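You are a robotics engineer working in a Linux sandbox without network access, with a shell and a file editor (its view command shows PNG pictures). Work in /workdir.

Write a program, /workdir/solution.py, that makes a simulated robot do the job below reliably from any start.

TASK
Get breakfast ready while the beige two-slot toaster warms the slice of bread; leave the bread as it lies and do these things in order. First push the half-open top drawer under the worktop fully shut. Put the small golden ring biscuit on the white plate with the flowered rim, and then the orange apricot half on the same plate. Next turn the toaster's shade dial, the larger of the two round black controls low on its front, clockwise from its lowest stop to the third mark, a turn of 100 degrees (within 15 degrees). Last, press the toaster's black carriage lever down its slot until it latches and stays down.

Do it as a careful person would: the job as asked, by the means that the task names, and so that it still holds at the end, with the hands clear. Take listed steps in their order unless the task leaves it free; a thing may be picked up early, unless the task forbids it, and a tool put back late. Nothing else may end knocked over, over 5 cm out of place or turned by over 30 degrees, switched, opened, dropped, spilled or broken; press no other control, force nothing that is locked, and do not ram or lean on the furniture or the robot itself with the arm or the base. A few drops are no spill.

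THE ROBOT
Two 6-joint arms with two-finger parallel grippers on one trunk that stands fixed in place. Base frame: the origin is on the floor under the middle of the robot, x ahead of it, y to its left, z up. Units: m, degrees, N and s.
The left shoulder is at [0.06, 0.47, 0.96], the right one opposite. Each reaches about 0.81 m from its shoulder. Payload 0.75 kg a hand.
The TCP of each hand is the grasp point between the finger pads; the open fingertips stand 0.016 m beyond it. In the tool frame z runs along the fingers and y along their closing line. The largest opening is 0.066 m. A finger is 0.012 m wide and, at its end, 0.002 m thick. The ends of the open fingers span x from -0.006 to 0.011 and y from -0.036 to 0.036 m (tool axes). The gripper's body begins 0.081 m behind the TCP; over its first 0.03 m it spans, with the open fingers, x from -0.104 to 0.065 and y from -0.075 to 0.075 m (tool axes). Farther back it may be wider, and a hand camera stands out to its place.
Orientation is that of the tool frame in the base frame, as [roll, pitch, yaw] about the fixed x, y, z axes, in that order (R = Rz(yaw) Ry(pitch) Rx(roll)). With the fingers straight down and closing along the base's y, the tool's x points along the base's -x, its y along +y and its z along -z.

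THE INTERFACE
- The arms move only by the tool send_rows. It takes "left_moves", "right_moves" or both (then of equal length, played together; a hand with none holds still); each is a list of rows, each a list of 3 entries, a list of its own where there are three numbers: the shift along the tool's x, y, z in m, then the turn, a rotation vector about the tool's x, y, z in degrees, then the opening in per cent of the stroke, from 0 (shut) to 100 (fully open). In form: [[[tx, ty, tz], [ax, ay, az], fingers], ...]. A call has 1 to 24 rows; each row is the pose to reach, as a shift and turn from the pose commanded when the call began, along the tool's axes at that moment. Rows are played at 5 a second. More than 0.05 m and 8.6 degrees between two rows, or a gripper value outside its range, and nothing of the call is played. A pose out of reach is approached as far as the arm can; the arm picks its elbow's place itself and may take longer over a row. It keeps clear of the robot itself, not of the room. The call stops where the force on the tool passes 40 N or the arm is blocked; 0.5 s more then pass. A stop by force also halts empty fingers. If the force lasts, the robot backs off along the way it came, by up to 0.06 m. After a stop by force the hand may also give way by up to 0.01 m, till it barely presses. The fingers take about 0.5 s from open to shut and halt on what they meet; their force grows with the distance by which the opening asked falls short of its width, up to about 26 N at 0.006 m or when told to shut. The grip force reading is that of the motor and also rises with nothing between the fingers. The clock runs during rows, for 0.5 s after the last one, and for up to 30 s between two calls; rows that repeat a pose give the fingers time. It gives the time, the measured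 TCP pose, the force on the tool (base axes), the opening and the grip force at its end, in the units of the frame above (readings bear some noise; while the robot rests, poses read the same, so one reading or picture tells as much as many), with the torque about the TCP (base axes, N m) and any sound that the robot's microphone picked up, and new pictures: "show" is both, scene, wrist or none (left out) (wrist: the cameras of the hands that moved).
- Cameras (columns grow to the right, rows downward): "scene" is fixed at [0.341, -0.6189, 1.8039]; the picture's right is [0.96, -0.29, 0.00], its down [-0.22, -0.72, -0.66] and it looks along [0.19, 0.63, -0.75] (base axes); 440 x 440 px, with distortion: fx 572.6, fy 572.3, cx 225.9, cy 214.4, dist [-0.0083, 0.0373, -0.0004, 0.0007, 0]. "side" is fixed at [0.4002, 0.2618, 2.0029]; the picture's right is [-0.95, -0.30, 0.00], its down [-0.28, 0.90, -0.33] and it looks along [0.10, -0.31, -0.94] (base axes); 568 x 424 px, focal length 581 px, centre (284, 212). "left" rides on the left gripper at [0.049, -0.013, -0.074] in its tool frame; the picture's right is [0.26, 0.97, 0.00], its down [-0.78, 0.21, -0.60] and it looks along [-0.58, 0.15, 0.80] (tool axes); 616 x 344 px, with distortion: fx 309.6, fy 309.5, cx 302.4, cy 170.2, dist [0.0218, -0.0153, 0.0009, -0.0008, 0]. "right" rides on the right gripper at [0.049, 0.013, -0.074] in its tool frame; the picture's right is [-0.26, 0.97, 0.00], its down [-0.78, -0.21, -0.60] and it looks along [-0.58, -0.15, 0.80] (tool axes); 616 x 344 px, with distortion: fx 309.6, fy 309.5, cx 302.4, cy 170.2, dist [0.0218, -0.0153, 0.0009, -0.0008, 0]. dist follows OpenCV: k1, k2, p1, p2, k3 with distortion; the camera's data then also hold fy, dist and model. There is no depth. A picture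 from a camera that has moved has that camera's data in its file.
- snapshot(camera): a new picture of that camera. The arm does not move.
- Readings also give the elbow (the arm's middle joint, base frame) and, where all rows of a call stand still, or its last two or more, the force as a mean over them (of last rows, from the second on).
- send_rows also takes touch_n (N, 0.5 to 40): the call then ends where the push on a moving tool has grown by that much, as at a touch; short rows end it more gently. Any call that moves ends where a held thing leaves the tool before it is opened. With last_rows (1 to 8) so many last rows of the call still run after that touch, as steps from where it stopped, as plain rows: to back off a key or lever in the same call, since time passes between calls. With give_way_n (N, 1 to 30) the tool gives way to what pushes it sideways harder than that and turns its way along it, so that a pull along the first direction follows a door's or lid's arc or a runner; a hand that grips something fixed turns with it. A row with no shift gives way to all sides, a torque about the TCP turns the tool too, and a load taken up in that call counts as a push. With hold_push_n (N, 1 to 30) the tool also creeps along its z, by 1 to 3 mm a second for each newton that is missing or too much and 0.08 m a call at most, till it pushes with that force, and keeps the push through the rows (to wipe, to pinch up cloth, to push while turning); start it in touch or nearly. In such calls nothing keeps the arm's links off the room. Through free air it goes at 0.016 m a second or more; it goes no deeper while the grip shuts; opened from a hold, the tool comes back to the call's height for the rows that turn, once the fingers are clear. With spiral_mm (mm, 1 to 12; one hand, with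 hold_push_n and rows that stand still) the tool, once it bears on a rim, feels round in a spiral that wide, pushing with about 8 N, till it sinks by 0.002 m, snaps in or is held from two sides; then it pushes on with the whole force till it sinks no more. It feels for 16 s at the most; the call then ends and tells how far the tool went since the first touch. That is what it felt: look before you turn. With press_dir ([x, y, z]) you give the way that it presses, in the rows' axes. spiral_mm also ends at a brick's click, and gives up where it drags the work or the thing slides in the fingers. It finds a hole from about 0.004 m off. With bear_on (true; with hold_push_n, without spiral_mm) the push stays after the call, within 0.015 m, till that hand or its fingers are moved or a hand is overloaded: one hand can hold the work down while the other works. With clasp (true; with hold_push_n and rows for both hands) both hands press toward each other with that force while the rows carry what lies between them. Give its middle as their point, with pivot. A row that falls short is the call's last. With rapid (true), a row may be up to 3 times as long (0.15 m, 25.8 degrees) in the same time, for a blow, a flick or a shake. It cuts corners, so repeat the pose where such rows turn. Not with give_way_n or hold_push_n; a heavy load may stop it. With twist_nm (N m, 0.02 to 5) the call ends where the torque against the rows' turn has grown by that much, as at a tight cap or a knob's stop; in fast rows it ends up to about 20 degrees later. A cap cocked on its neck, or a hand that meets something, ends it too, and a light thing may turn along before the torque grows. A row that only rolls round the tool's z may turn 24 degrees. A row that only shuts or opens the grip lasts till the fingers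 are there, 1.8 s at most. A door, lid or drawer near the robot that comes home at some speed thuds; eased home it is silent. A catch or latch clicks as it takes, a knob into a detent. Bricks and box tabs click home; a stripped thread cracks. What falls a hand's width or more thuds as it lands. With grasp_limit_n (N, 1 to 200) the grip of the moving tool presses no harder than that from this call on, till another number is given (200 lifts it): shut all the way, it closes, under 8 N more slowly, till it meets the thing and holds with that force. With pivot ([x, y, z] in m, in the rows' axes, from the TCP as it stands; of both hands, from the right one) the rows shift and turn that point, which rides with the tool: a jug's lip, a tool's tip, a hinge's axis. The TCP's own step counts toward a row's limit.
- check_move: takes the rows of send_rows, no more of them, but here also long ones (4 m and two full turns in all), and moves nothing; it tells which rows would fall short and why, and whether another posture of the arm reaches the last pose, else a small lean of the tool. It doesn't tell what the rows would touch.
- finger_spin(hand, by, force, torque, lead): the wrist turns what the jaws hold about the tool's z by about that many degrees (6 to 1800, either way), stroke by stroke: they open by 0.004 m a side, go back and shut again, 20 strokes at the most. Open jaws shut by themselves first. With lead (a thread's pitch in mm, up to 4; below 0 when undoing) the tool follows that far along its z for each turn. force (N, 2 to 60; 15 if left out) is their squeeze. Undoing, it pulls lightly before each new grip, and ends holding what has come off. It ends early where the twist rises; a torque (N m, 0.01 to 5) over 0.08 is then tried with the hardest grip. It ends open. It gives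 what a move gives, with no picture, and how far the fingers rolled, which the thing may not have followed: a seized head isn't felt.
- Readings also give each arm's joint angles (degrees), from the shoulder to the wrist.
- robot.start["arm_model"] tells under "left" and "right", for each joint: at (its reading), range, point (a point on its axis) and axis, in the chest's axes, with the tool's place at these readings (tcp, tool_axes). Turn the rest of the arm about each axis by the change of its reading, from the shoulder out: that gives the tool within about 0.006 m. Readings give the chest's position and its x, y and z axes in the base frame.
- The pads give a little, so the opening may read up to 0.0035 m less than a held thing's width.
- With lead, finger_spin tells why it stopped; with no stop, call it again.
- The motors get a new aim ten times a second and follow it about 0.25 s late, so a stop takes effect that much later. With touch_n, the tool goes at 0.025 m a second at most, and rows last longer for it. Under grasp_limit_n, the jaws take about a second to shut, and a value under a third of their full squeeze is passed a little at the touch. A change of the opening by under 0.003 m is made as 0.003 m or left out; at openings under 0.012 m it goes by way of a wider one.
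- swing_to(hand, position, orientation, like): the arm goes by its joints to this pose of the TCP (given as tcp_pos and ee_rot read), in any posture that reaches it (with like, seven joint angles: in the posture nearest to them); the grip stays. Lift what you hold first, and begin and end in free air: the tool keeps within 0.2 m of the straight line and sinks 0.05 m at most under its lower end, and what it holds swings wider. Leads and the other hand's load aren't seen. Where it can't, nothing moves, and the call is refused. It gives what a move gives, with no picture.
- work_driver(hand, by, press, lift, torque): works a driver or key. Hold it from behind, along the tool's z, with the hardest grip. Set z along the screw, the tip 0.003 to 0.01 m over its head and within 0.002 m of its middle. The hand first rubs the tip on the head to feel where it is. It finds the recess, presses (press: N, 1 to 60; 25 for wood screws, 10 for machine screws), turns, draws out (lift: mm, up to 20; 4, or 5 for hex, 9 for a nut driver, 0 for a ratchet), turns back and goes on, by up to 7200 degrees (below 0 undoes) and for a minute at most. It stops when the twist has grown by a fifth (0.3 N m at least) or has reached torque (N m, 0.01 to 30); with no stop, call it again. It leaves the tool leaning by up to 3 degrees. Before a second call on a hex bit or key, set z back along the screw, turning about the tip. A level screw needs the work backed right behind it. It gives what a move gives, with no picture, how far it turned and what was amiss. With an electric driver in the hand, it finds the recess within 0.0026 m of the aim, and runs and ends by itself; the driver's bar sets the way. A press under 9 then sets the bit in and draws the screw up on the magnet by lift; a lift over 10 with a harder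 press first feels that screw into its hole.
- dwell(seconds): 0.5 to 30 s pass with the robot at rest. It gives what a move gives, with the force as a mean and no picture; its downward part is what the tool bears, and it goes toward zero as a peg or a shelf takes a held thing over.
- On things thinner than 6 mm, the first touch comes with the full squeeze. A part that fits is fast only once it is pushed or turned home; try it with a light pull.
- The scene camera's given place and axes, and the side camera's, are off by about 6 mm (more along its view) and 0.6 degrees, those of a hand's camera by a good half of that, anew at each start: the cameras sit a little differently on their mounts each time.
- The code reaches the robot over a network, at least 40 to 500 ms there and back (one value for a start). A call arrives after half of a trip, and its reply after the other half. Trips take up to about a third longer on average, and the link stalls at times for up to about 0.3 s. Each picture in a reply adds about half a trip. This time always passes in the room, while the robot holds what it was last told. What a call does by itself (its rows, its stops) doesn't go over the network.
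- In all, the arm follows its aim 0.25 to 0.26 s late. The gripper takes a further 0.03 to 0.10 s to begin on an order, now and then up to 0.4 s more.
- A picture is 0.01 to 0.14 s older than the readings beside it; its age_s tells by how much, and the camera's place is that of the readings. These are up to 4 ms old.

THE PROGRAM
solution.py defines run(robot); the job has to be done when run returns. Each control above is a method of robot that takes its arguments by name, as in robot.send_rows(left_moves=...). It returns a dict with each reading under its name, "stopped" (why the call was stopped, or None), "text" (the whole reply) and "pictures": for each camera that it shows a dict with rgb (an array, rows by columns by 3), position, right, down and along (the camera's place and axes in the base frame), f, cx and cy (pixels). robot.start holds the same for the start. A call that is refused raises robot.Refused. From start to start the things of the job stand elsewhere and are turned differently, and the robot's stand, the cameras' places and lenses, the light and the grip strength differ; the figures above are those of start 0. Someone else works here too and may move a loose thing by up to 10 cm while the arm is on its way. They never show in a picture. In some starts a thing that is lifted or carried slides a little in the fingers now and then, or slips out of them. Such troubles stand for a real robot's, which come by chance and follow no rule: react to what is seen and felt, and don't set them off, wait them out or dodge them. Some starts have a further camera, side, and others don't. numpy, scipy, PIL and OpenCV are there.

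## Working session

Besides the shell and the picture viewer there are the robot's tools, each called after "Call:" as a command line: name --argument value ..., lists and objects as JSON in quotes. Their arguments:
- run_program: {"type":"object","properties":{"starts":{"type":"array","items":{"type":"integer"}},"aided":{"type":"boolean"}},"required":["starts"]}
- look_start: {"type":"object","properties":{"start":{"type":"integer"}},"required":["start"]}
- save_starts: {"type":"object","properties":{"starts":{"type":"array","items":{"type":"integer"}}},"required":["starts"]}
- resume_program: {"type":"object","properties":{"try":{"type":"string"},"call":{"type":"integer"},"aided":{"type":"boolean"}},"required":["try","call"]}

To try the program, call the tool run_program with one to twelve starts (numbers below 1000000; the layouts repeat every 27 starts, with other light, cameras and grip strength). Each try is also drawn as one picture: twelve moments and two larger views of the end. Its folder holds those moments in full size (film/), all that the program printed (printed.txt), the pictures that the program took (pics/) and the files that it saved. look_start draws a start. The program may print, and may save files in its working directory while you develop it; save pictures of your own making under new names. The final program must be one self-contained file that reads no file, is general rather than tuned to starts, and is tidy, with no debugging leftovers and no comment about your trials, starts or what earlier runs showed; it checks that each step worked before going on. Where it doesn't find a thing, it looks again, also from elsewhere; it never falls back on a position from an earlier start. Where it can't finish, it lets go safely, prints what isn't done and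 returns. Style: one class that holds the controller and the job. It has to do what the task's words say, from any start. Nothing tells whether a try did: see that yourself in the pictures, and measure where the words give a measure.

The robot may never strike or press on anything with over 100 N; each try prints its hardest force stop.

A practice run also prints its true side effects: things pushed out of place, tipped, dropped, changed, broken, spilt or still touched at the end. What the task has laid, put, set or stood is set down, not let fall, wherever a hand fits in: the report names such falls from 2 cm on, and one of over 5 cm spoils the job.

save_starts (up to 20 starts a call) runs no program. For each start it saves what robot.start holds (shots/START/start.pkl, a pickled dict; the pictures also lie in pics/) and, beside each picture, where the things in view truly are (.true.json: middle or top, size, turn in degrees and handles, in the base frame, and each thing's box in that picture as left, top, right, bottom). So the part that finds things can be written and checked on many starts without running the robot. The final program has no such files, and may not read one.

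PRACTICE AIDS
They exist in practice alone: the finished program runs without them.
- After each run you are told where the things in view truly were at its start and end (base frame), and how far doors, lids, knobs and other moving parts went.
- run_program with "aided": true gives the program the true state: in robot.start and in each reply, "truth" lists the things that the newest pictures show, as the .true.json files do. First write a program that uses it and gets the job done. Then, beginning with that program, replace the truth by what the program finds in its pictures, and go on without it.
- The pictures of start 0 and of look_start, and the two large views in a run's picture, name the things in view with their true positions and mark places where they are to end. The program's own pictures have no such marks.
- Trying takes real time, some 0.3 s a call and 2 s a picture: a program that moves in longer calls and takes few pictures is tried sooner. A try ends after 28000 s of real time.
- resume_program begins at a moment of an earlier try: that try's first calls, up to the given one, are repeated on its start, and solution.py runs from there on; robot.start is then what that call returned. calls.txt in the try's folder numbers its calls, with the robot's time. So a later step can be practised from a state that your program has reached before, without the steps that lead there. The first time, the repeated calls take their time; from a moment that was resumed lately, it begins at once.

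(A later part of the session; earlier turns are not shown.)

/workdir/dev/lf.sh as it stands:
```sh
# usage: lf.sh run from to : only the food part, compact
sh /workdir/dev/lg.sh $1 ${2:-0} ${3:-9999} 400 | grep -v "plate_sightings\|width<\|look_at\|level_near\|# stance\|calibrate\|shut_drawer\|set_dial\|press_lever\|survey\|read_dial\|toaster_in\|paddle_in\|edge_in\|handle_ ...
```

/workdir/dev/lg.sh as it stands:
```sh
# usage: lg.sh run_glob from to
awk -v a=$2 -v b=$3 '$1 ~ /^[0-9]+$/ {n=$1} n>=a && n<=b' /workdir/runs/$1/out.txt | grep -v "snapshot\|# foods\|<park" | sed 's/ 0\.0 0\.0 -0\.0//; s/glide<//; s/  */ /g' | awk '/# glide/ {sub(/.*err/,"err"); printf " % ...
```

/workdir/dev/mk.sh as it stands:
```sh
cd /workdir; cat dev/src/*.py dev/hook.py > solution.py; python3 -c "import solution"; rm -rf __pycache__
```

View /workdir/runs/026_start53/film.png

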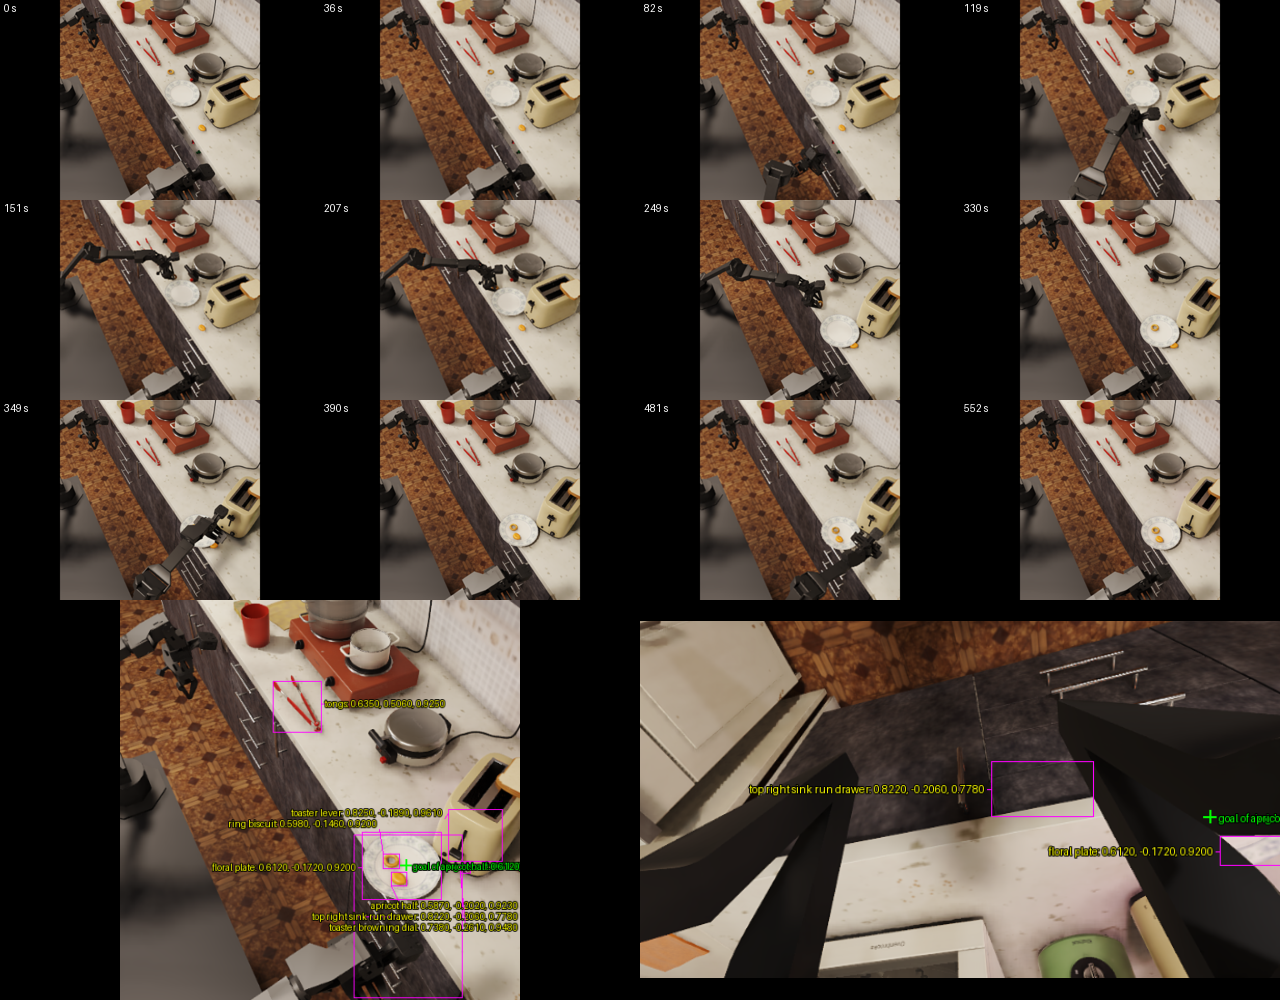

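```bash
cd /workdir/dev; sh lf.sh 026_start56 0 9999 170 | head -64; echo ======; sh lf.sh 026_start51 0 9999 170 | sed -n 14,60p
```

```text
 # overview {kind=ring biscuit place=[0.725 0.2499 0.917 ] on_rim=[0.7199 0.2379 0.931 ]}
 # sight_plate [0.659 0.1 0.931]
 # sight_food {place=[0.7181 0.2751 0.9105] level=0.9105}
 # plate_stance {place=[0.6519 0.1324 0.9326] gap=0.0092 h-30 t35}
109 l pick [673.2 289.6 960.5] t34.5 F [31. -8. 2.] w 0.0661 0.2 err [-0. 0.8 -2.4]
112 l pick [716.8 275.8 941.7] t35.1 F [-1. 2. 3.] w 0.0661 0.0 err [0.4 0.1 1.2]
113 l pick [716.9 276.2 927.3] t35.3 F [22. -7. 15.] w 0.0658 0.0 err [0.5 0.6 2.9]
114 l steady<fingers<pick [716.7 275.3 928.5] t35.4 F [-8. 3. -4.] w 0.0661 0.0
115 l fingers<pick [717.1 275.8 929.2] t35.5 F [ 3. -0. 0.] w 0.0444 3.6
 # pick True
117 l carry2 [716.4 276.2 962.5] t35.3 F [-37. 12. -7.] w 0.0444 3.9 err [-0.7 0.1 0.1]
118 l carry2 [709.6 259.9 956.6] t34.8 F [-10. 3. -3.] w 0.0444 3.7 STOP in row 3 (left hand): F 40 N
119 l steady<carry2 [710.3 261.2 957.3] t34.9 F [-13. 5. -5.] w 0.0444 4.3
120 l carry2 [703.8 247.7 957.8] t35.2 F [-16. 6. -5.] w 0.0444 4.0 STOP in row 3 (left hand): F 40 N
121 l steady<carry2 [703.9 248.3 958.3] t35.2 F [-10. 2. -4.] w 0.0444 4.1
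122 l carry2 [695.1 228.1 959.7] t35.3 F [-27. 10. -8.] w 0.0444 3.9 STOP in row 4 (left hand): F 40 N
123 l steady<carry2 [694.7 228.3 961.1] t35.2 F [ 5. -3. 0.] w 0.0444 3.3
124 l carry2 [685.9 206.6 958.4] t35.2 F [ 3. -3. 1.] w 0.0444 4.2 STOP in row 3 (left hand): F 40 N
125 l steady<carry2 [685.9 206.6 958.4] t35.2 F [-5. 3. -4.] w 0.0444 4.0
126 l carry2 [685.4 206.2 964.8] t35.3 F [-18. 9. -9.] w 0.0444 4.8 err [-0.1 0.6 1.2]
 # DROP 0.49
127 l steady<fingers<carry2 [685.4 206.2 965.3] t35.3 F [-9. 4. -4.] w 0.0444 3.9
128 l fingers<carry2 [685.6 206.1 966. ] t35.4 F [-5. 2. -3.] w 0.0563 0.1
129 l steady<fingers<carry2 [685.9 206. 966.8] t35.5 F [-20. 8. -8.] w 0.0563 0.1
130 l fingers<carry2 [686.1 206.2 969.1] t35.6 F [ 3. -2. 0.] w 0.0 12.0
131 l steady<fingers<put [686.6 206. 970.6] t35.9 F [-1. 0. -3.] w 0.0 12.7
132 l fingers<put [686.4 206.1 970.4] t35.8 F [11. -6. 1.] w 0.0588 0.1
133 l shift<put [ 680.8 207.7 1013.8] t36.0 F [-34. 14. -11.] w 0.0588 0.0 err [-0.5 -0.6 0.4] err [ 0.2 -0.7 1. ]
 # overview {kind=ring biscuit place=[0.6932 0.21 0.917 ] on_rim=[0.6894 0.2116 0.931 ]}
 # sight_plate [0.659 0.101 0.931]
 # sight_food {place=[0.6863 0.2082 0.9224] level=0.9085}
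 # plate_stance {place=[0.6519 0.1334 0.9326] gap=0.0092 h-30 t35}
157 l pick [643. 227.1 973.1] t34.8 F [ 29. -11. 3.] w 0.0658 0.1 err [-0.2 0.6 -2.2]
160 l steady<fingers<pick [642.4 226.4 973.2] t35.0 F [ 8. -4. -1.] w 0.0658 0.2
161 l fingers<pick [643.1 227.1 973.9] t35.1 F [-0. -0. -2.] w 0.0577 0.1
162 l pick [684.8 209.9 952.5] t35.2 F [-33. 14. -6.] w 0.0577 0.0 err [0.4 1.5 0.7]
163 l pick [687.5 210. 941.2] t35.7 F [19. -8. 12.] w 0.0574 0.1 err [2.4 0.6 4.1]
164 l steady<fingers<pick [687. 208. 943.3] t36.0 F [ 8. -3. 1.] w 0.0549 0.4
165 l fingers<pick [686.5 206. 945.7] t36.2 F [-1. -1. 0.] w 0.0175 3.9
167 l steady<fingers<pick [686.5 206. 946.3] t36.2 F [12. -6. 1.] w 0.0175 3.5
168 l fingers<pick [686.5 206. 946.3] t36.2 F [-17. 7. -7.] w 0.0563 0.0
 # pick False err [0.4 0.1 0.2]
 # overview {kind=ring biscuit place=[0.6976 0.2189 0.917 ] on_rim=[0.6937 0.2204 0.931 ]}
 # sight_plate [0.659 0.113 0.931]
 # sight_food {place=[0.6912 0.2172 0.9225] level=0.909}
 # plate_stance {place=[0.6817 0.1345 0.9324] gap=0.0099 h-28 t39}
188 l pick [647.9 235.2 973.2] t34.9 F [ 30. -12. 4.] w 0.0661 0.0 err [ 0.1 0.4 -1.7]
191 l steady<fingers<pick [647.8 235.2 974.3] t35.1 F [ 1. -2. -3.] w 0.0661 0.1
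192 l fingers<pick [647.9 234.6 975.1] t35.2 F [-6. 2. -5.] w 0.0556 0.1
193 l pick [688.4 218.1 953.2] t34.9 F [-34. 13. -6.] w 0.0556 0.0 err [-1. 0.8 1.1]
194 l pick [691.9 219.7 939.3] t35.7 F [15. -6. 11.] w 0.0553 0.0 err [2.6 2.3 2.4]
195 l steady<fingers<pick [693. 218.4 943.6] t36.3 F [-8. 2. -5.] w 0.0556 0.8
196 l fingers<pick [691.8 215.3 945.3] t36.4 F [ 6. -4. 2.] w 0.0178 3.9
198 l steady<fingers<pick [691.8 215.3 947. ] t36.5 F [-19. 7. -8.] w 0.0178 3.6
199 l fingers<pick [692. 214.9 947.7] t36.6 F [-11. 4. -4.] w 0.0556 0.1
 # pick False err [0.1 0.9 1.1]
 # overview {kind=ring biscuit place=[0.7024 0.2286 0.917 ] on_rim=[0.6985 0.2299 0.931 ]}
 # sight_plate [0.655 0.126 0.931]
 # sight_food {place=[0.6959 0.2263 0.9229] level=0.91}
 # plate_stance {place=[0.6778 0.1474 0.9325] gap=0.0105 h-28 t37}
219 l pick [652.9 242.4 972.8] t34.9 F [ 30. -10. 3.] w 0.0658 0.1 err [ 1. -0.3 -3. ]
222 l steady<fingers<pick [652.8 242.2 973.4] t35.0 F [-10. 3. -7.] w 0.0658 0.1
223 l fingers<pick [653.2 242.3 974.1] t35.1 F [-1. -1. -2.] w 0.0577 0.1
======
 # DROP 0.61
118 l steady<fingers<carry2 [672.3 196.8 966.1] t35.5 F [-19. 8. -7.] w 0.0432 2.8
119 l fingers<carry2 [672.7 196.3 966.5] t35.7 F [ 9. -4. 2.] w 0.0553 0.1
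120 l steady<fingers<carry2 [673. 196.2 968.3] t35.8 F [-18. 7. -7.] w 0.0553 0.0
121 l fingers<carry2 [673.3 196.3 966.9] t35.9 F [ 0. -1. -1.] w 0.0 26.5
122 l steady<fingers<put [673.6 196.2 967.7] t36.0 F [-11. 4. -4.] w 0.0 26.2
123 l fingers<put [673.7 196.5 968.8] t36.1 F [-7. 2. -4.] w 0.0572 0.1
124 l shift<put [ 668.6 198.8 1010.8] t36.0 F [ -4. 1. -10.] w 0.0572 0.2 err [ 0.4 -0.1 -0.3] err [-0. 0.1 2.2]
 # overview {kind=ring biscuit place=[0.6831 0.2042 0.917 ] on_rim=[0.6659 0.2021 0.931 ]}
 # sight_plate [0.6619 0.099 0.931 ]
 # sight_food {place=[0.6684 0.203 0.9242] level=0.9095}
 # plate_stance {place=[0.6444 0.1276 0.9326] gap=0.0106 h-30 t35}
157 l pick [626.1 222.1 976.9] t34.8 F [ 25. -10. 2.] w 0.066 0.1 err [ 0.7 0.2 -0.1]
160 l steady<fingers<pick [626.2 221.8 977.6] t35.0 F [-5. 1. -4.] w 0.066 0.0
161 l fingers<pick [626.8 221.8 978. ] t35.2 F [ 6. -2. -2.] w 0.0559 0.0
162 l pick [666.3 204.5 953.7] t34.9 F [-28. 12. -5.] w 0.0559 0.0 err [-0.7 0.6 -0.2]
163 l pick [667. 203. 941.] t35.5 F [ 6. -4. 7.] w 0.056 0.4 err [ 0.3 -1. 2.1]
164 l steady<fingers<pick [666.9 202.8 941. ] t35.5 F [-0. 0. -2.] w 0.0559 0.0
165 l fingers<pick [667.2 199.5 944.8] t36.1 F [ 8. -5. 0.] w 0.015 6.1
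167 l steady<fingers<pick [667.2 199.5 944.8] t36.1 F [-4. 1. -2.] w 0.015 6.4
168 l fingers<pick [667. 199. 944.8] t36.1 F [-4. 2. -2.] w 0.0559 0.1
 # pick False err [-0.4 -0.7 2.7]
 # overview {kind=ring biscuit place=[0.6727 0.2245 0.917 ] on_rim=[0.664 0.2117 0.931 ]}
 # sight_plate [0.6609 0.105 0.931 ]
 # sight_food {place=[0.688 0.2081 0.91 ] level=0.91}
 # plate_stance {place=[0.6539 0.1373 0.9326] gap=0.0092 h-29 t35} err [0.5 0.8 2.5]
 # overview {kind=ring biscuit place=[0.6727 0.2245 0.917 ] on_rim=[0.664 0.2117 0.931 ]}
 # sight_plate [0.6609 0.104 0.931 ]
 # sight_food {place=[0.687 0.2085 0.9105] level=0.9105}
 # plate_stance {place=[0.6539 0.1363 0.9326] gap=0.0092 h-29 t35} err [0. 0.8 2.8]
 # overview {kind=ring biscuit place=[0.6858 0.2102 0.917 ] on_rim=[0.6685 0.2078 0.931 ]}
 # sight_plate [0.6609 0.105 0.931 ]
 # sight_food {place=[0.671 0.2084 0.924 ] level=0.9095}
 # plate_stance {place=[0.6434 0.1336 0.9326] gap=0.0106 h-30 t35}
245 l pick [627.5 228. 975.5] t34.8 F [ 25. -10. 3.] w 0.0659 0.0 err [-0.1 1.5 -0.6]
248 l steady<fingers<pick [628.5 228.4 976.7] t35.2 F [ 7. -3. -0.] w 0.0659 0.0
249 l fingers<pick [628.1 228.3 976.5] t35.1 F [ 8. -4. 1.] w 0.0558 0.0
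250 l pick [669.4 210.1 953.6] t35.1 F [-28. 12. -5.] w 0.0558 0.0 err [-0.3 1.1 -0.6]
251 l pick [669.7 207.2 941.1] t35.4 F [ 8. -3. 9.] w 0.0559 0.1 err [ 0.3 -1.7 1.8]
252 l steady<fingers<pick [670.2 207.6 940.1] t35.4 F [ 6. -2. 1.] w 0.0558 0.1
253 l fingers<pick [669.9 203. 944.5] t36.1 F [-3. 1. 0.] w 0.015 3.1
255 l steady<fingers<pick [669.8 203.3 944.8] t36.0 F [ 0. -1. 1.] w 0.015 3.1
256 l fingers<pick [670.2 203.5 945. ] t36.1 F [ 5. -2. -0.] w 0.0559 0.0
 # pick False err [-0.3 0.2 1.7]
 # overview {kind=ring biscuit place=[0.6765 0.2287 0.917 ] on_rim=[0.6677 0.2158 0.931 ]}
 # sight_plate [0.6599 0.11 0.931 ]
 # sight_food {place=[0.6906 0.2123 0.9095] level=0.9095}
```

```bash
cd /workdir/dev; for s in 54 48; do echo == $s; grep -n "DROP" ../runs/026_start$s/out.txt | tail -1; awk '/DROP/{n++} n>=2' ../runs/026_start$s/out.txt | grep "# overview\|# sight_food\|# stance\|# foods\|# level" | head -22 | cut -c1-200; done
```

```text
== 54
179:   # DROP 0.59
   # foods [{kind=apricot half place=[ 0.6558 -0.0024  0.917 ] on_rim=[ 0.6511 -0.0214  0.931 ]} {kind=ring biscuit place=[0.6902 0.1973 0.917 ] on_rim=[0.6847 0.1738 0.931 ]}]
   # overview {kind=apricot half place=[ 0.6558 -0.0024  0.917 ] on_rim=[ 0.6511 -0.0214  0.931 ]}
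   # stance {place=[0.6409 0.0074 0.9247] gap=-0.0031 h-8 t61}
   # stance {place=[ 0.6422 -0.0137  0.9256] gap=-0.0045 h48 t55}
   # stance {place=[0.6418 0.0082 0.9262] gap=-0.0088 h-28 t51}
   # level_near 0.921
   # foods []
   # foods [{kind=apricot half place=[ 0.6543 -0.0231  0.917 ] on_rim=[ 0.6395 -0.0069  0.931 ]}]
   # foods [{kind=ring biscuit place=[0.6925 0.178  0.917 ] on_rim=[0.6775 0.176  0.931 ]}]
   # foods [{kind=apricot half place=[ 0.6529 -0.0185  0.917 ] on_rim=[ 0.6361 -0.0071  0.931 ]}]
   # sight_food {place=[ 0.6395 -0.0085  0.921 ] level=0.921}
   # stance {place=[ 0.6374 -0.0067  0.9259] gap=-0.0107 h-40 t53}
   # stance {place=[ 0.6425 -0.0141  0.925 ] gap=-0.0045 h58 t59}
   # level_near 0.9105
   # foods [{kind=apricot half place=[ 0.6509 -0.0073  0.917 ] on_rim=[ 0.6296 -0.0143  0.931 ]}]
   # foods [{kind=apricot half place=[ 0.65   -0.0041  0.917 ] on_rim=[ 0.6336 -0.019   0.931 ]}]
   # sight_food {place=[ 0.6478 -0.0073  0.9105] level=0.9105}
   # stance {place=[ 0.6459 -0.0094  0.9253] gap=-0.007 h48 t57}
   # foods [{kind=apricot half place=[ 0.6557 -0.0024  0.917 ] on_rim=[ 0.651  -0.0215  0.931 ]} {kind=ring biscuit place=[0.6901 0.1971 0.917 ] on_rim=[0.6847 0.1736 0.931 ]}]
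   # overview {kind=apricot half place=[ 0.6557 -0.0024  0.917 ] on_rim=[ 0.651  -0.0215  0.931 ]}
   # stance {place=[0.6416 0.0081 0.9262] gap=-0.0069 h-28 t51}
   # stance {place=[ 0.6424 -0.0141  0.9253] gap=-0.0008 h58 t57}
== 48
365:   # DROP 0.36
   # foods [{kind=apricot half place=[ 0.6417 -0.0637  0.917 ] on_rim=[ 0.6353 -0.0477  0.931 ]} {kind=ring biscuit place=[0.6466 0.0815 0.917 ] on_rim=[0.6401 0.0953 0.931 ]}]
   # overview {kind=apricot half place=[ 0.6417 -0.0637  0.917 ] on_rim=[ 0.6353 -0.0477  0.931 ]}
   # stance {place=[ 0.6279 -0.051   0.9243] gap=-0.013 h-43 t63}
   # stance {place=[ 0.6279 -0.0733  0.9275] gap=0.011 h35 t37}
   # level_near 0.9095
   # foods [{kind=apricot half place=[ 0.6393 -0.0127  0.917 ] on_rim=[ 0.6217 -0.0179  0.931 ]}]
   # foods []
   # foods []
   # foods [{kind=apricot half place=[ 0.6384 -0.0122  0.917 ] on_rim=[ 0.624  -0.0204  0.931 ]}]
   # sight_food {place=[ 0.6377 -0.0129  0.9095] level=0.9095}
   # stance {place=[ 0.6363 -0.0152  0.9259] gap=0.0018 h58 t53}
   # stance {place=[ 0.6279 -0.051   0.9243] gap=-0.0061 h-43 t63}
   # level_near 0.9085
   # foods []
   # foods [{kind=apricot half place=[ 0.6393 -0.0128  0.917 ] on_rim=[ 0.6227 -0.0012  0.931 ]}]
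   # foods [{kind=apricot half place=[ 0.64   -0.0149  0.917 ] on_rim=[0.6271 0.0005 0.931 ]} {kind=ring biscuit place=[0.6441 0.1245 0.917 ] on_rim=[0.6307 0.1245 0.931 ]}]
   # sight_food {place=[ 0.6397 -0.0139  0.9085] level=0.9085}
   # stance {place=[ 0.6379 -0.0117  0.9256] gap=-0.0093 h-50 t55}
   # stance {place=[ 0.6279 -0.0733  0.9275] gap=0.0126 h35 t37}
   # level_near 0.91
   # foods [{kind=apricot half place=[ 0.6388 -0.012   0.917 ] on_rim=[ 0.6226 -0.0199  0.931 ]}]
   # foods []
```

```bash
cd /workdir/dev; sh mk.sh
```

```text
(no output)
```

Call:
run_program --starts '[1003,2517,10240,33331,77778,123456,250019,404044,512345,700007,864213,999983]'

```text
start 1003: the program ran to its end; ended at 421 s after 325 calls; force stops 1, the hardest at 40 N; side effects: none; picture: runs/027_start1003/film.png
truly, at the start (base frame, m): top right sink run drawer middle [0.732, -0.206, 0.778], slid to 0.09 (shut 0.0, open 0.475); ring biscuit middle [0.661, 0.305, 0.915], turned -122.0 degrees; floral plate middle [0.652, 0.108, 0.92], turned -90.0 degrees; apricot half middle [0.627, -0.14, 0.918], turned 125.0 degrees; toaster browning dial middle [0.692, -0.15, 0.948], turned to 0.0 degrees (shut 0.0, open 250.0); toaster lever middle [0.801, -0.12, 1.036], slid to -0.0 (shut 0.0, open 0.076); tongs middle [0.635, 0.506, 0.925], turned 90.0 degrees
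truly, at the end (base frame, m): top right sink run drawer middle [0.822, -0.206, 0.778], slid to 0.0 (shut 0.0, open 0.475); ring biscuit middle [0.638, 0.134, 0.92], turned -136.0 degrees; floral plate middle [0.652, 0.108, 0.92], turned -90.0 degrees; apricot half middle [0.638, 0.085, 0.923], turned 122.0 degrees; toaster browning dial middle [0.692, -0.15, 0.948], turned to 99.8 degrees (shut 0.0, open 250.0); toaster lever middle [0.801, -0.12, 0.961], slid to 0.0754 (shut 0.0, open 0.076); tongs middle [0.635, 0.506, 0.925], turned 90.0 degrees
truly, parts that move: top right sink run drawer slides from 0 (shut) to 475 (open) mm: 90 at the start, 0 to 90 on the way, 0 at the end; toaster browning dial turns from 0 (shut) to 250 (open) degrees: 0 at the start, 0 to 99.8 on the way, 99.8 at the end; toaster lever slides from 0 (shut) to 76 (open) mm: -0 at the start, -0 to 76 on the way, 75.4 at the end; right hot plate heat dial turns from 210 (shut) to 0 (open) degrees: 210 at the start, 210 to 210 on the way, 210 at the end; waffle iron switch slides from 0 (shut) to 14 (open) mm: -0 at the start, -0 to -0 on the way, -0 at the end; waffle iron lid turns from 0 (shut) to 102 (open) degrees: -0 at the start, -0 to -0 on the way, -0 at the end; toaster cancel button slides from 0 (shut) to 2 (open) mm: -0 at the start, -0 to -0 on the way, -0 at the end; blender speed dial turns from 0 (shut) to 120 (open) degrees: 0 at the start, 0 to 0 on the way, 0 at the end
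Breakfast is ready.

start 2517: the program ran to its end; ended at 453 s after 324 calls; force stops 1, the hardest at 40 N; side effects: none; picture: runs/027_start2517/film.png
truly, at the start (base frame, m): top right sink run drawer middle [0.732, -0.206, 0.778], slid to 0.09 (shut 0.0, open 0.475); ring biscuit middle [0.688, 0.323, 0.915], turned 119.0 degrees; floral plate middle [0.66, 0.1, 0.92], turned 90.0 degrees; apricot half middle [0.651, -0.134, 0.918], turned 144.0 degrees; toaster browning dial middle [0.692, -0.15, 0.948], turned to 0.0 degrees (shut 0.0, open 250.0); toaster lever middle [0.801, -0.12, 1.036], slid to -0.0 (shut 0.0, open 0.076); tongs middle [0.635, 0.506, 0.925], turned 90.0 degrees
truly, at the end (base frame, m): top right sink run drawer middle [0.822, -0.206, 0.778], slid to 0.0 (shut 0.0, open 0.475); ring biscuit middle [0.64, 0.128, 0.92], turned 102.0 degrees; floral plate middle [0.66, 0.1, 0.92], turned 90.0 degrees; apricot half middle [0.662, 0.083, 0.923], turned 153.0 degrees; toaster browning dial middle [0.692, -0.15, 0.948], turned to 100.0 degrees (shut 0.0, open 250.0); toaster lever middle [0.801, -0.12, 0.961], slid to 0.0754 (shut 0.0, open 0.076); tongs middle [0.635, 0.506, 0.925], turned 90.0 degrees
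truly, parts that move: top right sink run drawer slides from 0 (shut) to 475 (open) mm: 90 at the start, -0 to 90 on the way, 0 at the end; toaster browning dial turns from 0 (shut) to 250 (open) degrees: 0 at the start, 0 to 100 on the way, 100 at the end; toaster lever slides from 0 (shut) to 76 (open) mm: -0 at the start, -0 to 75.9 on the way, 75.4 at the end; right hot plate heat dial turns from 210 (shut) to 0 (open) degrees: 210 at the start, 210 to 210 on the way, 210 at the end; waffle iron switch slides from 0 (shut) to 14 (open) mm: -0 at the start, -0 to -0 on the way, -0 at the end; waffle iron lid turns from 0 (shut) to 102 (open) degrees: -0 at the start, -0 to -0 on the way, -0 at the end; toaster cancel button slides from 0 (shut) to 2 (open) mm: -0 at the start, -0 to -0 on the way, -0 at the end; blender speed dial turns from 0 (shut) to 120 (open) degrees: 0 at the start, 0 to 0 on the way, 0 at the end
Breakfast is ready.

start 10240: the program ran to its end; ended at 369 s after 346 calls; force stops 4, the hardest at 40 N; side effects: none; picture: runs/027_start10240/film.png
truly, at the start (base frame, m): top right sink run drawer middle [0.732, -0.206, 0.778], slid to 0.09 (shut 0.0, open 0.475); ring biscuit middle [0.675, 0.249, 0.915], turned 114.0 degrees; floral plate middle [0.66, 0.1, 0.92], turned 90.0 degrees; apricot half middle [0.614, -0.105, 0.918], turned -175.0 degrees; toaster browning dial middle [0.692, -0.15, 0.948], turned to 0.0 degrees (shut 0.0, open 250.0); toaster lever middle [0.801, -0.12, 1.036], slid to -0.0 (shut 0.0, open 0.076); tongs middle [0.635, 0.506, 0.925], turned 90.0 degrees
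truly, at the end (base frame, m): top right sink run drawer middle [0.822, -0.206, 0.778], slid to 0.0 (shut 0.0, open 0.475); ring biscuit middle [0.636, 0.129, 0.92], turned 103.0 degrees; floral plate middle [0.66, 0.1, 0.92], turned 90.0 degrees; apricot half middle [0.64, 0.076, 0.923], turned -165.0 degrees; toaster browning dial middle [0.692, -0.15, 0.948], turned to 99.8 degrees (shut 0.0, open 250.0); toaster lever middle [0.801, -0.12, 0.961], slid to 0.0754 (shut 0.0, open 0.076); tongs middle [0.635, 0.506, 0.925], turned 90.0 degrees
truly, parts that move: top right sink run drawer slides from 0 (shut) to 475 (open) mm: 90 at the start, 0 to 90 on the way, 0 at the end; toaster browning dial turns from 0 (shut) to 250 (open) degrees: 0 at the start, 0 to 99.8 on the way, 99.8 at the end; toaster lever slides from 0 (shut) to 76 (open) mm: -0 at the start, -0 to 76 on the way, 75.4 at the end; right hot plate heat dial turns from 210 (shut) to 0 (open) degrees: 210 at the start, 210 to 210 on the way, 210 at the end; waffle iron switch slides from 0 (shut) to 14 (open) mm: -0 at the start, -0 to -0 on the way, -0 at the end; toaster cancel button slides from 0 (shut) to 2 (open) mm: -0 at the start, -0 to -0 on the way, -0 at the end; waffle iron lid turns from 0 (shut) to 102 (open) degrees: -0 at the start, -0 to -0 on the way, -0 at the end; blender speed dial turns from 0 (shut) to 120 (open) degrees: 0 at the start, 0 to 0 on the way, 0 at the end
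Breakfast is ready.

start 33331: the program ran to its end; ended at 384 s after 329 calls; force stops 0; side effects: none; picture: runs/027_start33331/film.png
truly, at the start (base frame, m): top right sink run drawer middle [0.732, -0.206, 0.778], slid to 0.09 (shut 0.0, open 0.475); ring biscuit middle [0.724, 0.292, 0.915], turned 80.0 degrees; floral plate middle [0.66, 0.1, 0.92], turned 90.0 degrees; apricot half middle [0.656, -0.108, 0.918], turned 137.0 degrees; toaster browning dial middle [0.692, -0.15, 0.948], turned to 0.0 degrees (shut 0.0, open 250.0); toaster lever middle [0.801, -0.12, 1.036], slid to -0.0 (shut 0.0, open 0.076); tongs middle [0.635, 0.506, 0.925], turned 90.0 degrees
truly, at the end (base frame, m): top right sink run drawer middle [0.822, -0.206, 0.778], slid to 0.0 (shut 0.0, open 0.475); ring biscuit middle [0.653, 0.132, 0.92], turned 61.0 degrees; floral plate middle [0.66, 0.1, 0.92], turned 90.0 degrees; apricot half middle [0.651, 0.074, 0.923], turned 154.0 degrees; toaster browning dial middle [0.692, -0.15, 0.948], turned to 99.9 degrees (shut 0.0, open 250.0); toaster lever middle [0.801, -0.12, 0.961], slid to 0.0754 (shut 0.0, open 0.076); tongs middle [0.635, 0.506, 0.925], turned 90.0 degrees
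truly, parts that move: top right sink run drawer slides from 0 (shut) to 475 (open) mm: 90 at the start, 0 to 90 on the way, 0 at the end; toaster browning dial turns from 0 (shut) to 250 (open) degrees: 0 at the start, 0 to 99.9 on the way, 99.9 at the end; toaster lever slides from 0 (shut) to 76 (open) mm: -0 at the start, -0 to 75.7 on the way, 75.4 at the end; right hot plate heat dial turns from 210 (shut) to 0 (open) degrees: 210 at the start, 210 to 210 on the way, 210 at the end; waffle iron switch slides from 0 (shut) to 14 (open) mm: -0 at the start, -0 to -0 on the way, -0 at the end; toaster cancel button slides from 0 (shut) to 2 (open) mm: -0 at the start, -0 to -0 on the way, -0 at the end; waffle iron lid turns from 0 (shut) to 102 (open) degrees: -0 at the start, -0 to -0 on the way, -0 at the end; blender speed dial turns from 0 (shut) to 120 (open) degrees: 0 at the start, 0 to 0 on the way, 0 at the end
Breakfast is ready.

start 77778: the program ran to its end; ended at 311 s after 286 calls; force stops 0; side effects: none; picture: runs/027_start77778/film.png
truly, at the start (base frame, m): top right sink run drawer middle [0.732, -0.206, 0.778], slid to 0.09 (shut 0.0, open 0.475); ring biscuit middle [0.676, 0.284, 0.915], turned -128.0 degrees; floral plate middle [0.66, 0.1, 0.92], turned 90.0 degrees; apricot half middle [0.612, -0.088, 0.918], turned -147.0 degrees; toaster browning dial middle [0.692, -0.15, 0.948], turned to 0.0 degrees (shut 0.0, open 250.0); toaster lever middle [0.801, -0.12, 1.036], slid to -0.0 (shut 0.0, open 0.076); tongs middle [0.635, 0.506, 0.925], turned 90.0 degrees
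truly, at the end (base frame, m): top right sink run drawer middle [0.822, -0.206, 0.778], slid to 0.0 (shut 0.0, open 0.475); ring biscuit middle [0.636, 0.129, 0.92], turned -142.0 degrees; floral plate middle [0.66, 0.1, 0.92], turned 90.0 degrees; apricot half middle [0.667, 0.077, 0.923], turned -139.0 degrees; toaster browning dial middle [0.692, -0.15, 0.948], turned to 100.0 degrees (shut 0.0, open 250.0); toaster lever middle [0.801, -0.12, 0.961], slid to 0.0754 (shut 0.0, open 0.076); tongs middle [0.635, 0.506, 0.925], turned 90.0 degrees
truly, parts that move: top right sink run drawer slides from 0 (shut) to 475 (open) mm: 90 at the start, 0 to 90 on the way, 0 at the end; toaster browning dial turns from 0 (shut) to 250 (open) degrees: 0 at the start, 0 to 100 on the way, 100 at the end; toaster lever slides from 0 (shut) to 76 (open) mm: -0 at the start, -0 to 76 on the way, 75.4 at the end; right hot plate heat dial turns from 210 (shut) to 0 (open) degrees: 210 at the start, 210 to 210 on the way, 210 at the end; waffle iron switch slides from 0 (shut) to 14 (open) mm: -0 at the start, -0 to -0 on the way, -0 at the end; waffle iron lid turns from 0 (shut) to 102 (open) degrees: -0 at the start, -0 to -0 on the way, -0 at the end; toaster cancel button slides from 0 (shut) to 2 (open) mm: -0 at the start, -0 to -0 on the way, -0 at the end; blender speed dial turns from 0 (shut) to 120 (open) degrees: 0 at the start, 0 to 0 on the way, 0 at the end
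Breakfast is ready.

start 123456: the program ran to its end; ended at 388 s after 323 calls; force stops 0; side effects: none; picture: runs/027_start123456/film.png
truly, at the start (base frame, m): top right sink run drawer middle [0.732, -0.206, 0.778], slid to 0.09 (shut 0.0, open 0.475); ring biscuit middle [0.613, 0.279, 0.915], turned 37.0 degrees; floral plate middle [0.66, 0.1, 0.92], turned 90.0 degrees; apricot half middle [0.613, -0.124, 0.918], turned 56.0 degrees; toaster browning dial middle [0.692, -0.15, 0.948], turned to 0.0 degrees (shut 0.0, open 250.0); toaster lever middle [0.801, -0.12, 1.036], slid to -0.0 (shut 0.0, open 0.076); tongs middle [0.635, 0.506, 0.925], turned 90.0 degrees
truly, at the end (base frame, m): top right sink run drawer middle [0.822, -0.206, 0.778], slid to 0.0 (shut 0.0, open 0.475); ring biscuit middle [0.644, 0.127, 0.92], turned 26.0 degrees; floral plate middle [0.66, 0.1, 0.92], turned 90.0 degrees; apricot half middle [0.695, 0.087, 0.923], turned 57.0 degrees; toaster browning dial middle [0.692, -0.15, 0.948], turned to 100.0 degrees (shut 0.0, open 250.0); toaster lever middle [0.801, -0.12, 0.961], slid to 0.0754 (shut 0.0, open 0.076); tongs middle [0.635, 0.506, 0.925], turned 90.0 degrees
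truly, parts that move: top right sink run drawer slides from 0 (shut) to 475 (open) mm: 90 at the start, 0 to 90 on the way, 0 at the end; toaster browning dial turns from 0 (shut) to 250 (open) degrees: 0 at the start, 0 to 100.1 on the way, 100 at the end; toaster lever slides from 0 (shut) to 76 (open) mm: -0 at the start, -0 to 76 on the way, 75.4 at the end; right hot plate heat dial turns from 210 (shut) to 0 (open) degrees: 210 at the start, 210 to 210 on the way, 210 at the end; waffle iron switch slides from 0 (shut) to 14 (open) mm: -0 at the start, -0 to -0 on the way, -0 at the end; waffle iron lid turns from 0 (shut) to 102 (open) degrees: -0 at the start, -0 to -0 on the way, -0 at the end; toaster cancel button slides from 0 (shut) to 2 (open) mm: -0 at the start, -0 to -0 on the way, -0 at the end; blender speed dial turns from 0 (shut) to 120 (open) degrees: 0 at the start, 0 to 0 on the way, 0 at the end
Breakfast is ready.

start 250019: the program ran to its end; ended at 383 s after 326 calls; force stops 1, the hardest at 40 N; side effects: none; picture: runs/027_start250019/film.png
truly, at the start (base frame, m): top right sink run drawer middle [0.732, -0.206, 0.778], slid to 0.09 (shut 0.0, open 0.475); ring biscuit middle [0.688, 0.286, 0.915], turned 120.0 degrees; floral plate middle [0.66, 0.1, 0.92], turned 90.0 degrees; apricot half middle [0.638, -0.149, 0.918], turned -71.0 degrees; toaster browning dial middle [0.692, -0.15, 0.948], turned to 0.0 degrees (shut 0.0, open 250.0); toaster lever middle [0.801, -0.12, 1.036], slid to -0.0 (shut 0.0, open 0.076); tongs middle [0.635, 0.506, 0.925], turned 90.0 degrees
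truly, at the end (base frame, m): top right sink run drawer middle [0.822, -0.206, 0.778], slid to 0.0 (shut 0.0, open 0.475); ring biscuit middle [0.632, 0.129, 0.92], turned 118.0 degrees; floral plate middle [0.66, 0.1, 0.92], turned 90.0 degrees; apricot half middle [0.646, 0.072, 0.923], turned -83.0 degrees; toaster browning dial middle [0.692, -0.15, 0.948], turned to 100.0 degrees (shut 0.0, open 250.0); toaster lever middle [0.801, -0.12, 0.961], slid to 0.0754 (shut 0.0, open 0.076); tongs middle [0.635, 0.506, 0.925], turned 90.0 degrees
truly, parts that move: top right sink run drawer slides from 0 (shut) to 475 (open) mm: 90 at the start, 0 to 90 on the way, 0 at the end; toaster browning dial turns from 0 (shut) to 250 (open) degrees: 0 at the start, 0 to 100.2 on the way, 100 at the end; toaster lever slides from 0 (shut) to 76 (open) mm: -0 at the start, -0 to 75.4 on the way, 75.4 at the end; right hot plate heat dial turns from 210 (shut) to 0 (open) degrees: 210 at the start, 210 to 210 on the way, 210 at the end; waffle iron switch slides from 0 (shut) to 14 (open) mm: -0 at the start, -0 to -0 on the way, -0 at the end; toaster cancel button slides from 0 (shut) to 2 (open) mm: -0 at the start, -0 to -0 on the way, -0 at the end; waffle iron lid turns from 0 (shut) to 102 (open) degrees: -0 at the start, -0 to -0 on the way, -0 at the end; blender speed dial turns from 0 (shut) to 120 (open) degrees: 0 at the start, 0 to 0 on the way, 0 at the end
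Breakfast is ready.

start 404044: the program ran to its end; ended at 503 s after 326 calls; force stops 2, the hardest at 40 N; side effects: none; picture: runs/027_start404044/film.png
truly, at the start (base frame, m): top right sink run drawer middle [0.732, -0.206, 0.778], slid to 0.09 (shut 0.0, open 0.475); ring biscuit middle [0.709, 0.264, 0.915], turned -180.0 degrees; floral plate middle [0.66, 0.1, 0.92], turned 90.0 degrees; apricot half middle [0.6, -0.112, 0.918], turned -50.0 degrees; toaster browning dial middle [0.692, -0.15, 0.948], turned to 0.0 degrees (shut 0.0, open 250.0); toaster lever middle [0.801, -0.12, 1.036], slid to -0.0 (shut 0.0, open 0.076); tongs middle [0.635, 0.506, 0.925], turned 90.0 degrees
truly, at the end (base frame, m): top right sink run drawer middle [0.822, -0.206, 0.778], slid to 0.0 (shut 0.0, open 0.475); ring biscuit middle [0.645, 0.127, 0.92], turned 168.0 degrees; floral plate middle [0.66, 0.1, 0.92], turned 90.0 degrees; apricot half middle [0.664, 0.072, 0.923], turned -64.0 degrees; toaster browning dial middle [0.692, -0.15, 0.948], turned to 100.1 degrees (shut 0.0, open 250.0); toaster lever middle [0.801, -0.12, 0.961], slid to 0.0754 (shut 0.0, open 0.076); tongs middle [0.635, 0.506, 0.925], turned 90.0 degrees
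truly, parts that move: top right sink run drawer slides from 0 (shut) to 475 (open) mm: 90 at the start, 0 to 90 on the way, 0 at the end; toaster browning dial turns from 0 (shut) to 250 (open) degrees: 0 at the start, 0 to 100.6 on the way, 100.1 at the end; toaster lever slides from 0 (shut) to 76 (open) mm: -0 at the start, -0 to 75.9 on the way, 75.4 at the end; right hot plate heat dial turns from 210 (shut) to 0 (open) degrees: 210 at the start, 210 to 210 on the way, 210 at the end; waffle iron switch slides from 0 (shut) to 14 (open) mm: -0 at the start, -0 to -0 on the way, -0 at the end; waffle iron lid turns from 0 (shut) to 102 (open) degrees: -0 at the start, -0 to -0 on the way, -0 at the end; toaster cancel button slides from 0 (shut) to 2 (open) mm: -0 at the start, -0 to -0 on the way, -0 at the end; blender speed dial turns from 0 (shut) to 120 (open) degrees: 0 at the start, 0 to 0 on the way, 0 at the end
Breakfast is ready.

start 512345: the program ran to its end; ended at 402 s after 286 calls; force stops 1, the hardest at 40 N; side effects: none; picture: runs/027_start512345/film.png
truly, at the start (base frame, m): top right sink run drawer middle [0.732, -0.206, 0.778], slid to 0.09 (shut 0.0, open 0.475); ring biscuit middle [0.684, 0.327, 0.915], turned -80.0 degrees; floral plate middle [0.655, 0.118, 0.92], turned 0.0 degrees; apricot half middle [0.596, -0.088, 0.918], turned 48.0 degrees; toaster browning dial middle [0.692, -0.15, 0.948], turned to 0.0 degrees (shut 0.0, open 250.0); toaster lever middle [0.801, -0.12, 1.036], slid to -0.0 (shut 0.0, open 0.076); tongs middle [0.635, 0.506, 0.925], turned 90.0 degrees
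truly, at the end (base frame, m): top right sink run drawer middle [0.822, -0.206, 0.778], slid to 0.0001 (shut 0.0, open 0.475); ring biscuit middle [0.639, 0.145, 0.92], turned -96.0 degrees; floral plate middle [0.655, 0.118, 0.92], turned 1.0 degrees; apricot half middle [0.67, 0.083, 0.923], turned 61.0 degrees; toaster browning dial middle [0.692, -0.15, 0.948], turned to 99.9 degrees (shut 0.0, open 250.0); toaster lever middle [0.801, -0.12, 0.961], slid to 0.0754 (shut 0.0, open 0.076); tongs middle [0.635, 0.506, 0.925], turned 90.0 degrees
truly, parts that move: top right sink run drawer slides from 0 (shut) to 475 (open) mm: 90 at the start, 0.1 to 90 on the way, 0.1 at the end; toaster browning dial turns from 0 (shut) to 250 (open) degrees: 0 at the start, 0 to 99.9 on the way, 99.9 at the end; toaster lever slides from 0 (shut) to 76 (open) mm: -0 at the start, -0 to 75.9 on the way, 75.4 at the end; right hot plate heat dial turns from 210 (shut) to 0 (open) degrees: 210 at the start, 210 to 210 on the way, 210 at the end; waffle iron switch slides from 0 (shut) to 14 (open) mm: -0 at the start, -0 to -0 on the way, -0 at the end; waffle iron lid turns from 0 (shut) to 102 (open) degrees: -0 at the start, -0 to -0 on the way, -0 at the end; toaster cancel button slides from 0 (shut) to 2 (open) mm: -0 at the start, -0 to -0 on the way, -0 at the end; blender speed dial turns from 0 (shut) to 120 (open) degrees: 0 at the start, 0 to 0 on the way, 0 at the end
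Breakfast is ready.

start 700007: the program ran to its end; ended at 457 s after 342 calls; force stops 2, the hardest at 40 N; side effects: none; picture: runs/027_start700007/film.png
truly, at the start (base frame, m): top right sink run drawer middle [0.732, -0.206, 0.778], slid to 0.09 (shut 0.0, open 0.475); ring biscuit middle [0.73, 0.248, 0.915], turned -174.0 degrees; floral plate middle [0.66, 0.1, 0.92], turned 90.0 degrees; apricot half middle [0.636, -0.072, 0.918], turned -55.0 degrees; toaster browning dial middle [0.692, -0.15, 0.948], turned to 0.0 degrees (shut 0.0, open 250.0); toaster lever middle [0.801, -0.12, 1.036], slid to -0.0 (shut 0.0, open 0.076); tongs middle [0.635, 0.506, 0.925], turned 90.0 degrees
truly, at the end (base frame, m): top right sink run drawer middle [0.822, -0.206, 0.778], slid to 0.0001 (shut 0.0, open 0.475); ring biscuit middle [0.654, 0.132, 0.92], turned -179.0 degrees; floral plate middle [0.66, 0.1, 0.92], turned 90.0 degrees; apricot half middle [0.679, 0.065, 0.923], turned -53.0 degrees; toaster browning dial middle [0.692, -0.15, 0.948], turned to 100.0 degrees (shut 0.0, open 250.0); toaster lever middle [0.801, -0.12, 0.961], slid to 0.0754 (shut 0.0, open 0.076); tongs middle [0.635, 0.506, 0.925], turned 90.0 degrees
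truly, parts that move: top right sink run drawer slides from 0 (shut) to 475 (open) mm: 90 at the start, 0.1 to 90 on the way, 0.1 at the end; toaster browning dial turns from 0 (shut) to 250 (open) degrees: 0 at the start, 0 to 100 on the way, 100 at the end; toaster lever slides from 0 (shut) to 76 (open) mm: -0 at the start, -0 to 75.8 on the way, 75.4 at the end; right hot plate heat dial turns from 210 (shut) to 0 (open) degrees: 210 at the start, 210 to 210 on the way, 210 at the end; waffle iron switch slides from 0 (shut) to 14 (open) mm: -0 at the start, -0 to -0 on the way, -0 at the end; toaster cancel button slides from 0 (shut) to 2 (open) mm: -0 at the start, -0 to -0 on the way, -0 at the end; waffle iron lid turns from 0 (shut) to 102 (open) degrees: -0 at the start, -0 to -0 on the way, -0 at the end; blender speed dial turns from 0 (shut) to 120 (open) degrees: 0 at the start, 0 to 0 on the way, 0 at the end
Breakfast is ready.

start 864213: the program ran to its end; ended at 426 s after 324 calls; force stops 0; side effects: none; picture: runs/027_start864213/film.png
truly, at the start (base frame, m): top right sink run drawer middle [0.732, -0.206, 0.778], slid to 0.09 (shut 0.0, open 0.475); ring biscuit middle [0.714, 0.304, 0.915], turned -28.0 degrees; floral plate middle [0.66, 0.1, 0.92], turned 90.0 degrees; apricot half middle [0.622, -0.143, 0.918], turned 17.0 degrees; toaster browning dial middle [0.692, -0.15, 0.948], turned to 0.0 degrees (shut 0.0, open 250.0); toaster lever middle [0.801, -0.12, 1.036], slid to -0.0 (shut 0.0, open 0.076); tongs middle [0.635, 0.506, 0.925], turned 90.0 degrees
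truly, at the end (base frame, m): top right sink run drawer middle [0.822, -0.206, 0.778], slid to 0.0 (shut 0.0, open 0.475); ring biscuit middle [0.645, 0.126, 0.92], turned -45.0 degrees; floral plate middle [0.66, 0.1, 0.92], turned 90.0 degrees; apricot half middle [0.652, 0.072, 0.923], turned 4.0 degrees; toaster browning dial middle [0.692, -0.15, 0.948], turned to 99.9 degrees (shut 0.0, open 250.0); toaster lever middle [0.801, -0.12, 0.961], slid to 0.0754 (shut 0.0, open 0.076); tongs middle [0.635, 0.506, 0.925], turned 90.0 degrees
truly, parts that move: top right sink run drawer slides from 0 (shut) to 475 (open) mm: 90 at the start, 0 to 90 on the way, 0 at the end; toaster browning dial turns from 0 (shut) to 250 (open) degrees: 0 at the start, 0 to 99.9 on the way, 99.9 at the end; toaster lever slides from 0 (shut) to 76 (open) mm: -0 at the start, -0 to 76 on the way, 75.4 at the end; right hot plate heat dial turns from 210 (shut) to 0 (open) degrees: 210 at the start, 210 to 210 on the way, 210 at the end; waffle iron switch slides from 0 (shut) to 14 (open) mm: -0 at the start, -0 to -0 on the way, -0 at the end; waffle iron lid turns from 0 (shut) to 102 (open) degrees: -0 at the start, -0 to -0 on the way, -0 at the end; toaster cancel button slides from 0 (shut) to 2 (open) mm: -0 at the start, -0 to -0 on the way, -0 at the end; blender speed dial turns from 0 (shut) to 120 (open) degrees: 0 at the start, 0 to 0 on the way, 0 at the end
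Breakfast is ready.

start 999983: the program ran to its end; ended at 415 s after 344 calls; force stops 4, the hardest at 40 N; side effects: none; picture: runs/027_start999983/film.png
truly, at the start (base frame, m): top right sink run drawer middle [0.732, -0.206, 0.778], slid to 0.09 (shut 0.0, open 0.475); ring biscuit middle [0.723, 0.308, 0.915], turned 15.0 degrees; floral plate middle [0.66, 0.1, 0.92], turned 90.0 degrees; apricot half middle [0.622, -0.087, 0.918], turned -62.0 degrees; toaster browning dial middle [0.692, -0.15, 0.948], turned to 0.0 degrees (shut 0.0, open 250.0); toaster lever middle [0.801, -0.12, 1.036], slid to -0.0 (shut 0.0, open 0.076); tongs middle [0.635, 0.506, 0.925], turned 90.0 degrees
truly, at the end (base frame, m): top right sink run drawer middle [0.822, -0.206, 0.778], slid to 0.0001 (shut 0.0, open 0.475); ring biscuit middle [0.65, 0.133, 0.92], turned 0.0 degrees; floral plate middle [0.66, 0.1, 0.92], turned 90.0 degrees; apricot half middle [0.653, 0.071, 0.923], turned -65.0 degrees; toaster browning dial middle [0.692, -0.15, 0.948], turned to 99.9 degrees (shut 0.0, open 250.0); toaster lever middle [0.801, -0.12, 0.961], slid to 0.0754 (shut 0.0, open 0.076); tongs middle [0.635, 0.506, 0.925], turned 90.0 degrees
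truly, parts that move: top right sink run drawer slides from 0 (shut) to 475 (open) mm: 90 at the start, 0.1 to 90 on the way, 0.1 at the end; toaster browning dial turns from 0 (shut) to 250 (open) degrees: 0 at the start, 0 to 99.9 on the way, 99.9 at the end; toaster lever slides from 0 (shut) to 76 (open) mm: -0 at the start, -0 to 76 on the way, 75.4 at the end; right hot plate heat dial turns from 210 (shut) to 0 (open) degrees: 210 at the start, 210 to 210 on the way, 210 at the end; waffle iron switch slides from 0 (shut) to 14 (open) mm: -0 at the start, -0 to -0 on the way, -0 at the end; toaster cancel button slides from 0 (shut) to 2 (open) mm: -0 at the start, -0 to -0 on the way, -0 at the end; waffle iron lid turns from 0 (shut) to 102 (open) degrees: -0 at the start, -0 to -0 on the way, -0 at the end; blender speed dial turns from 0 (shut) to 120 (open) degrees: 0 at the start, 0 to 0 on the way, 0 at the end
Breakfast is ready.
```

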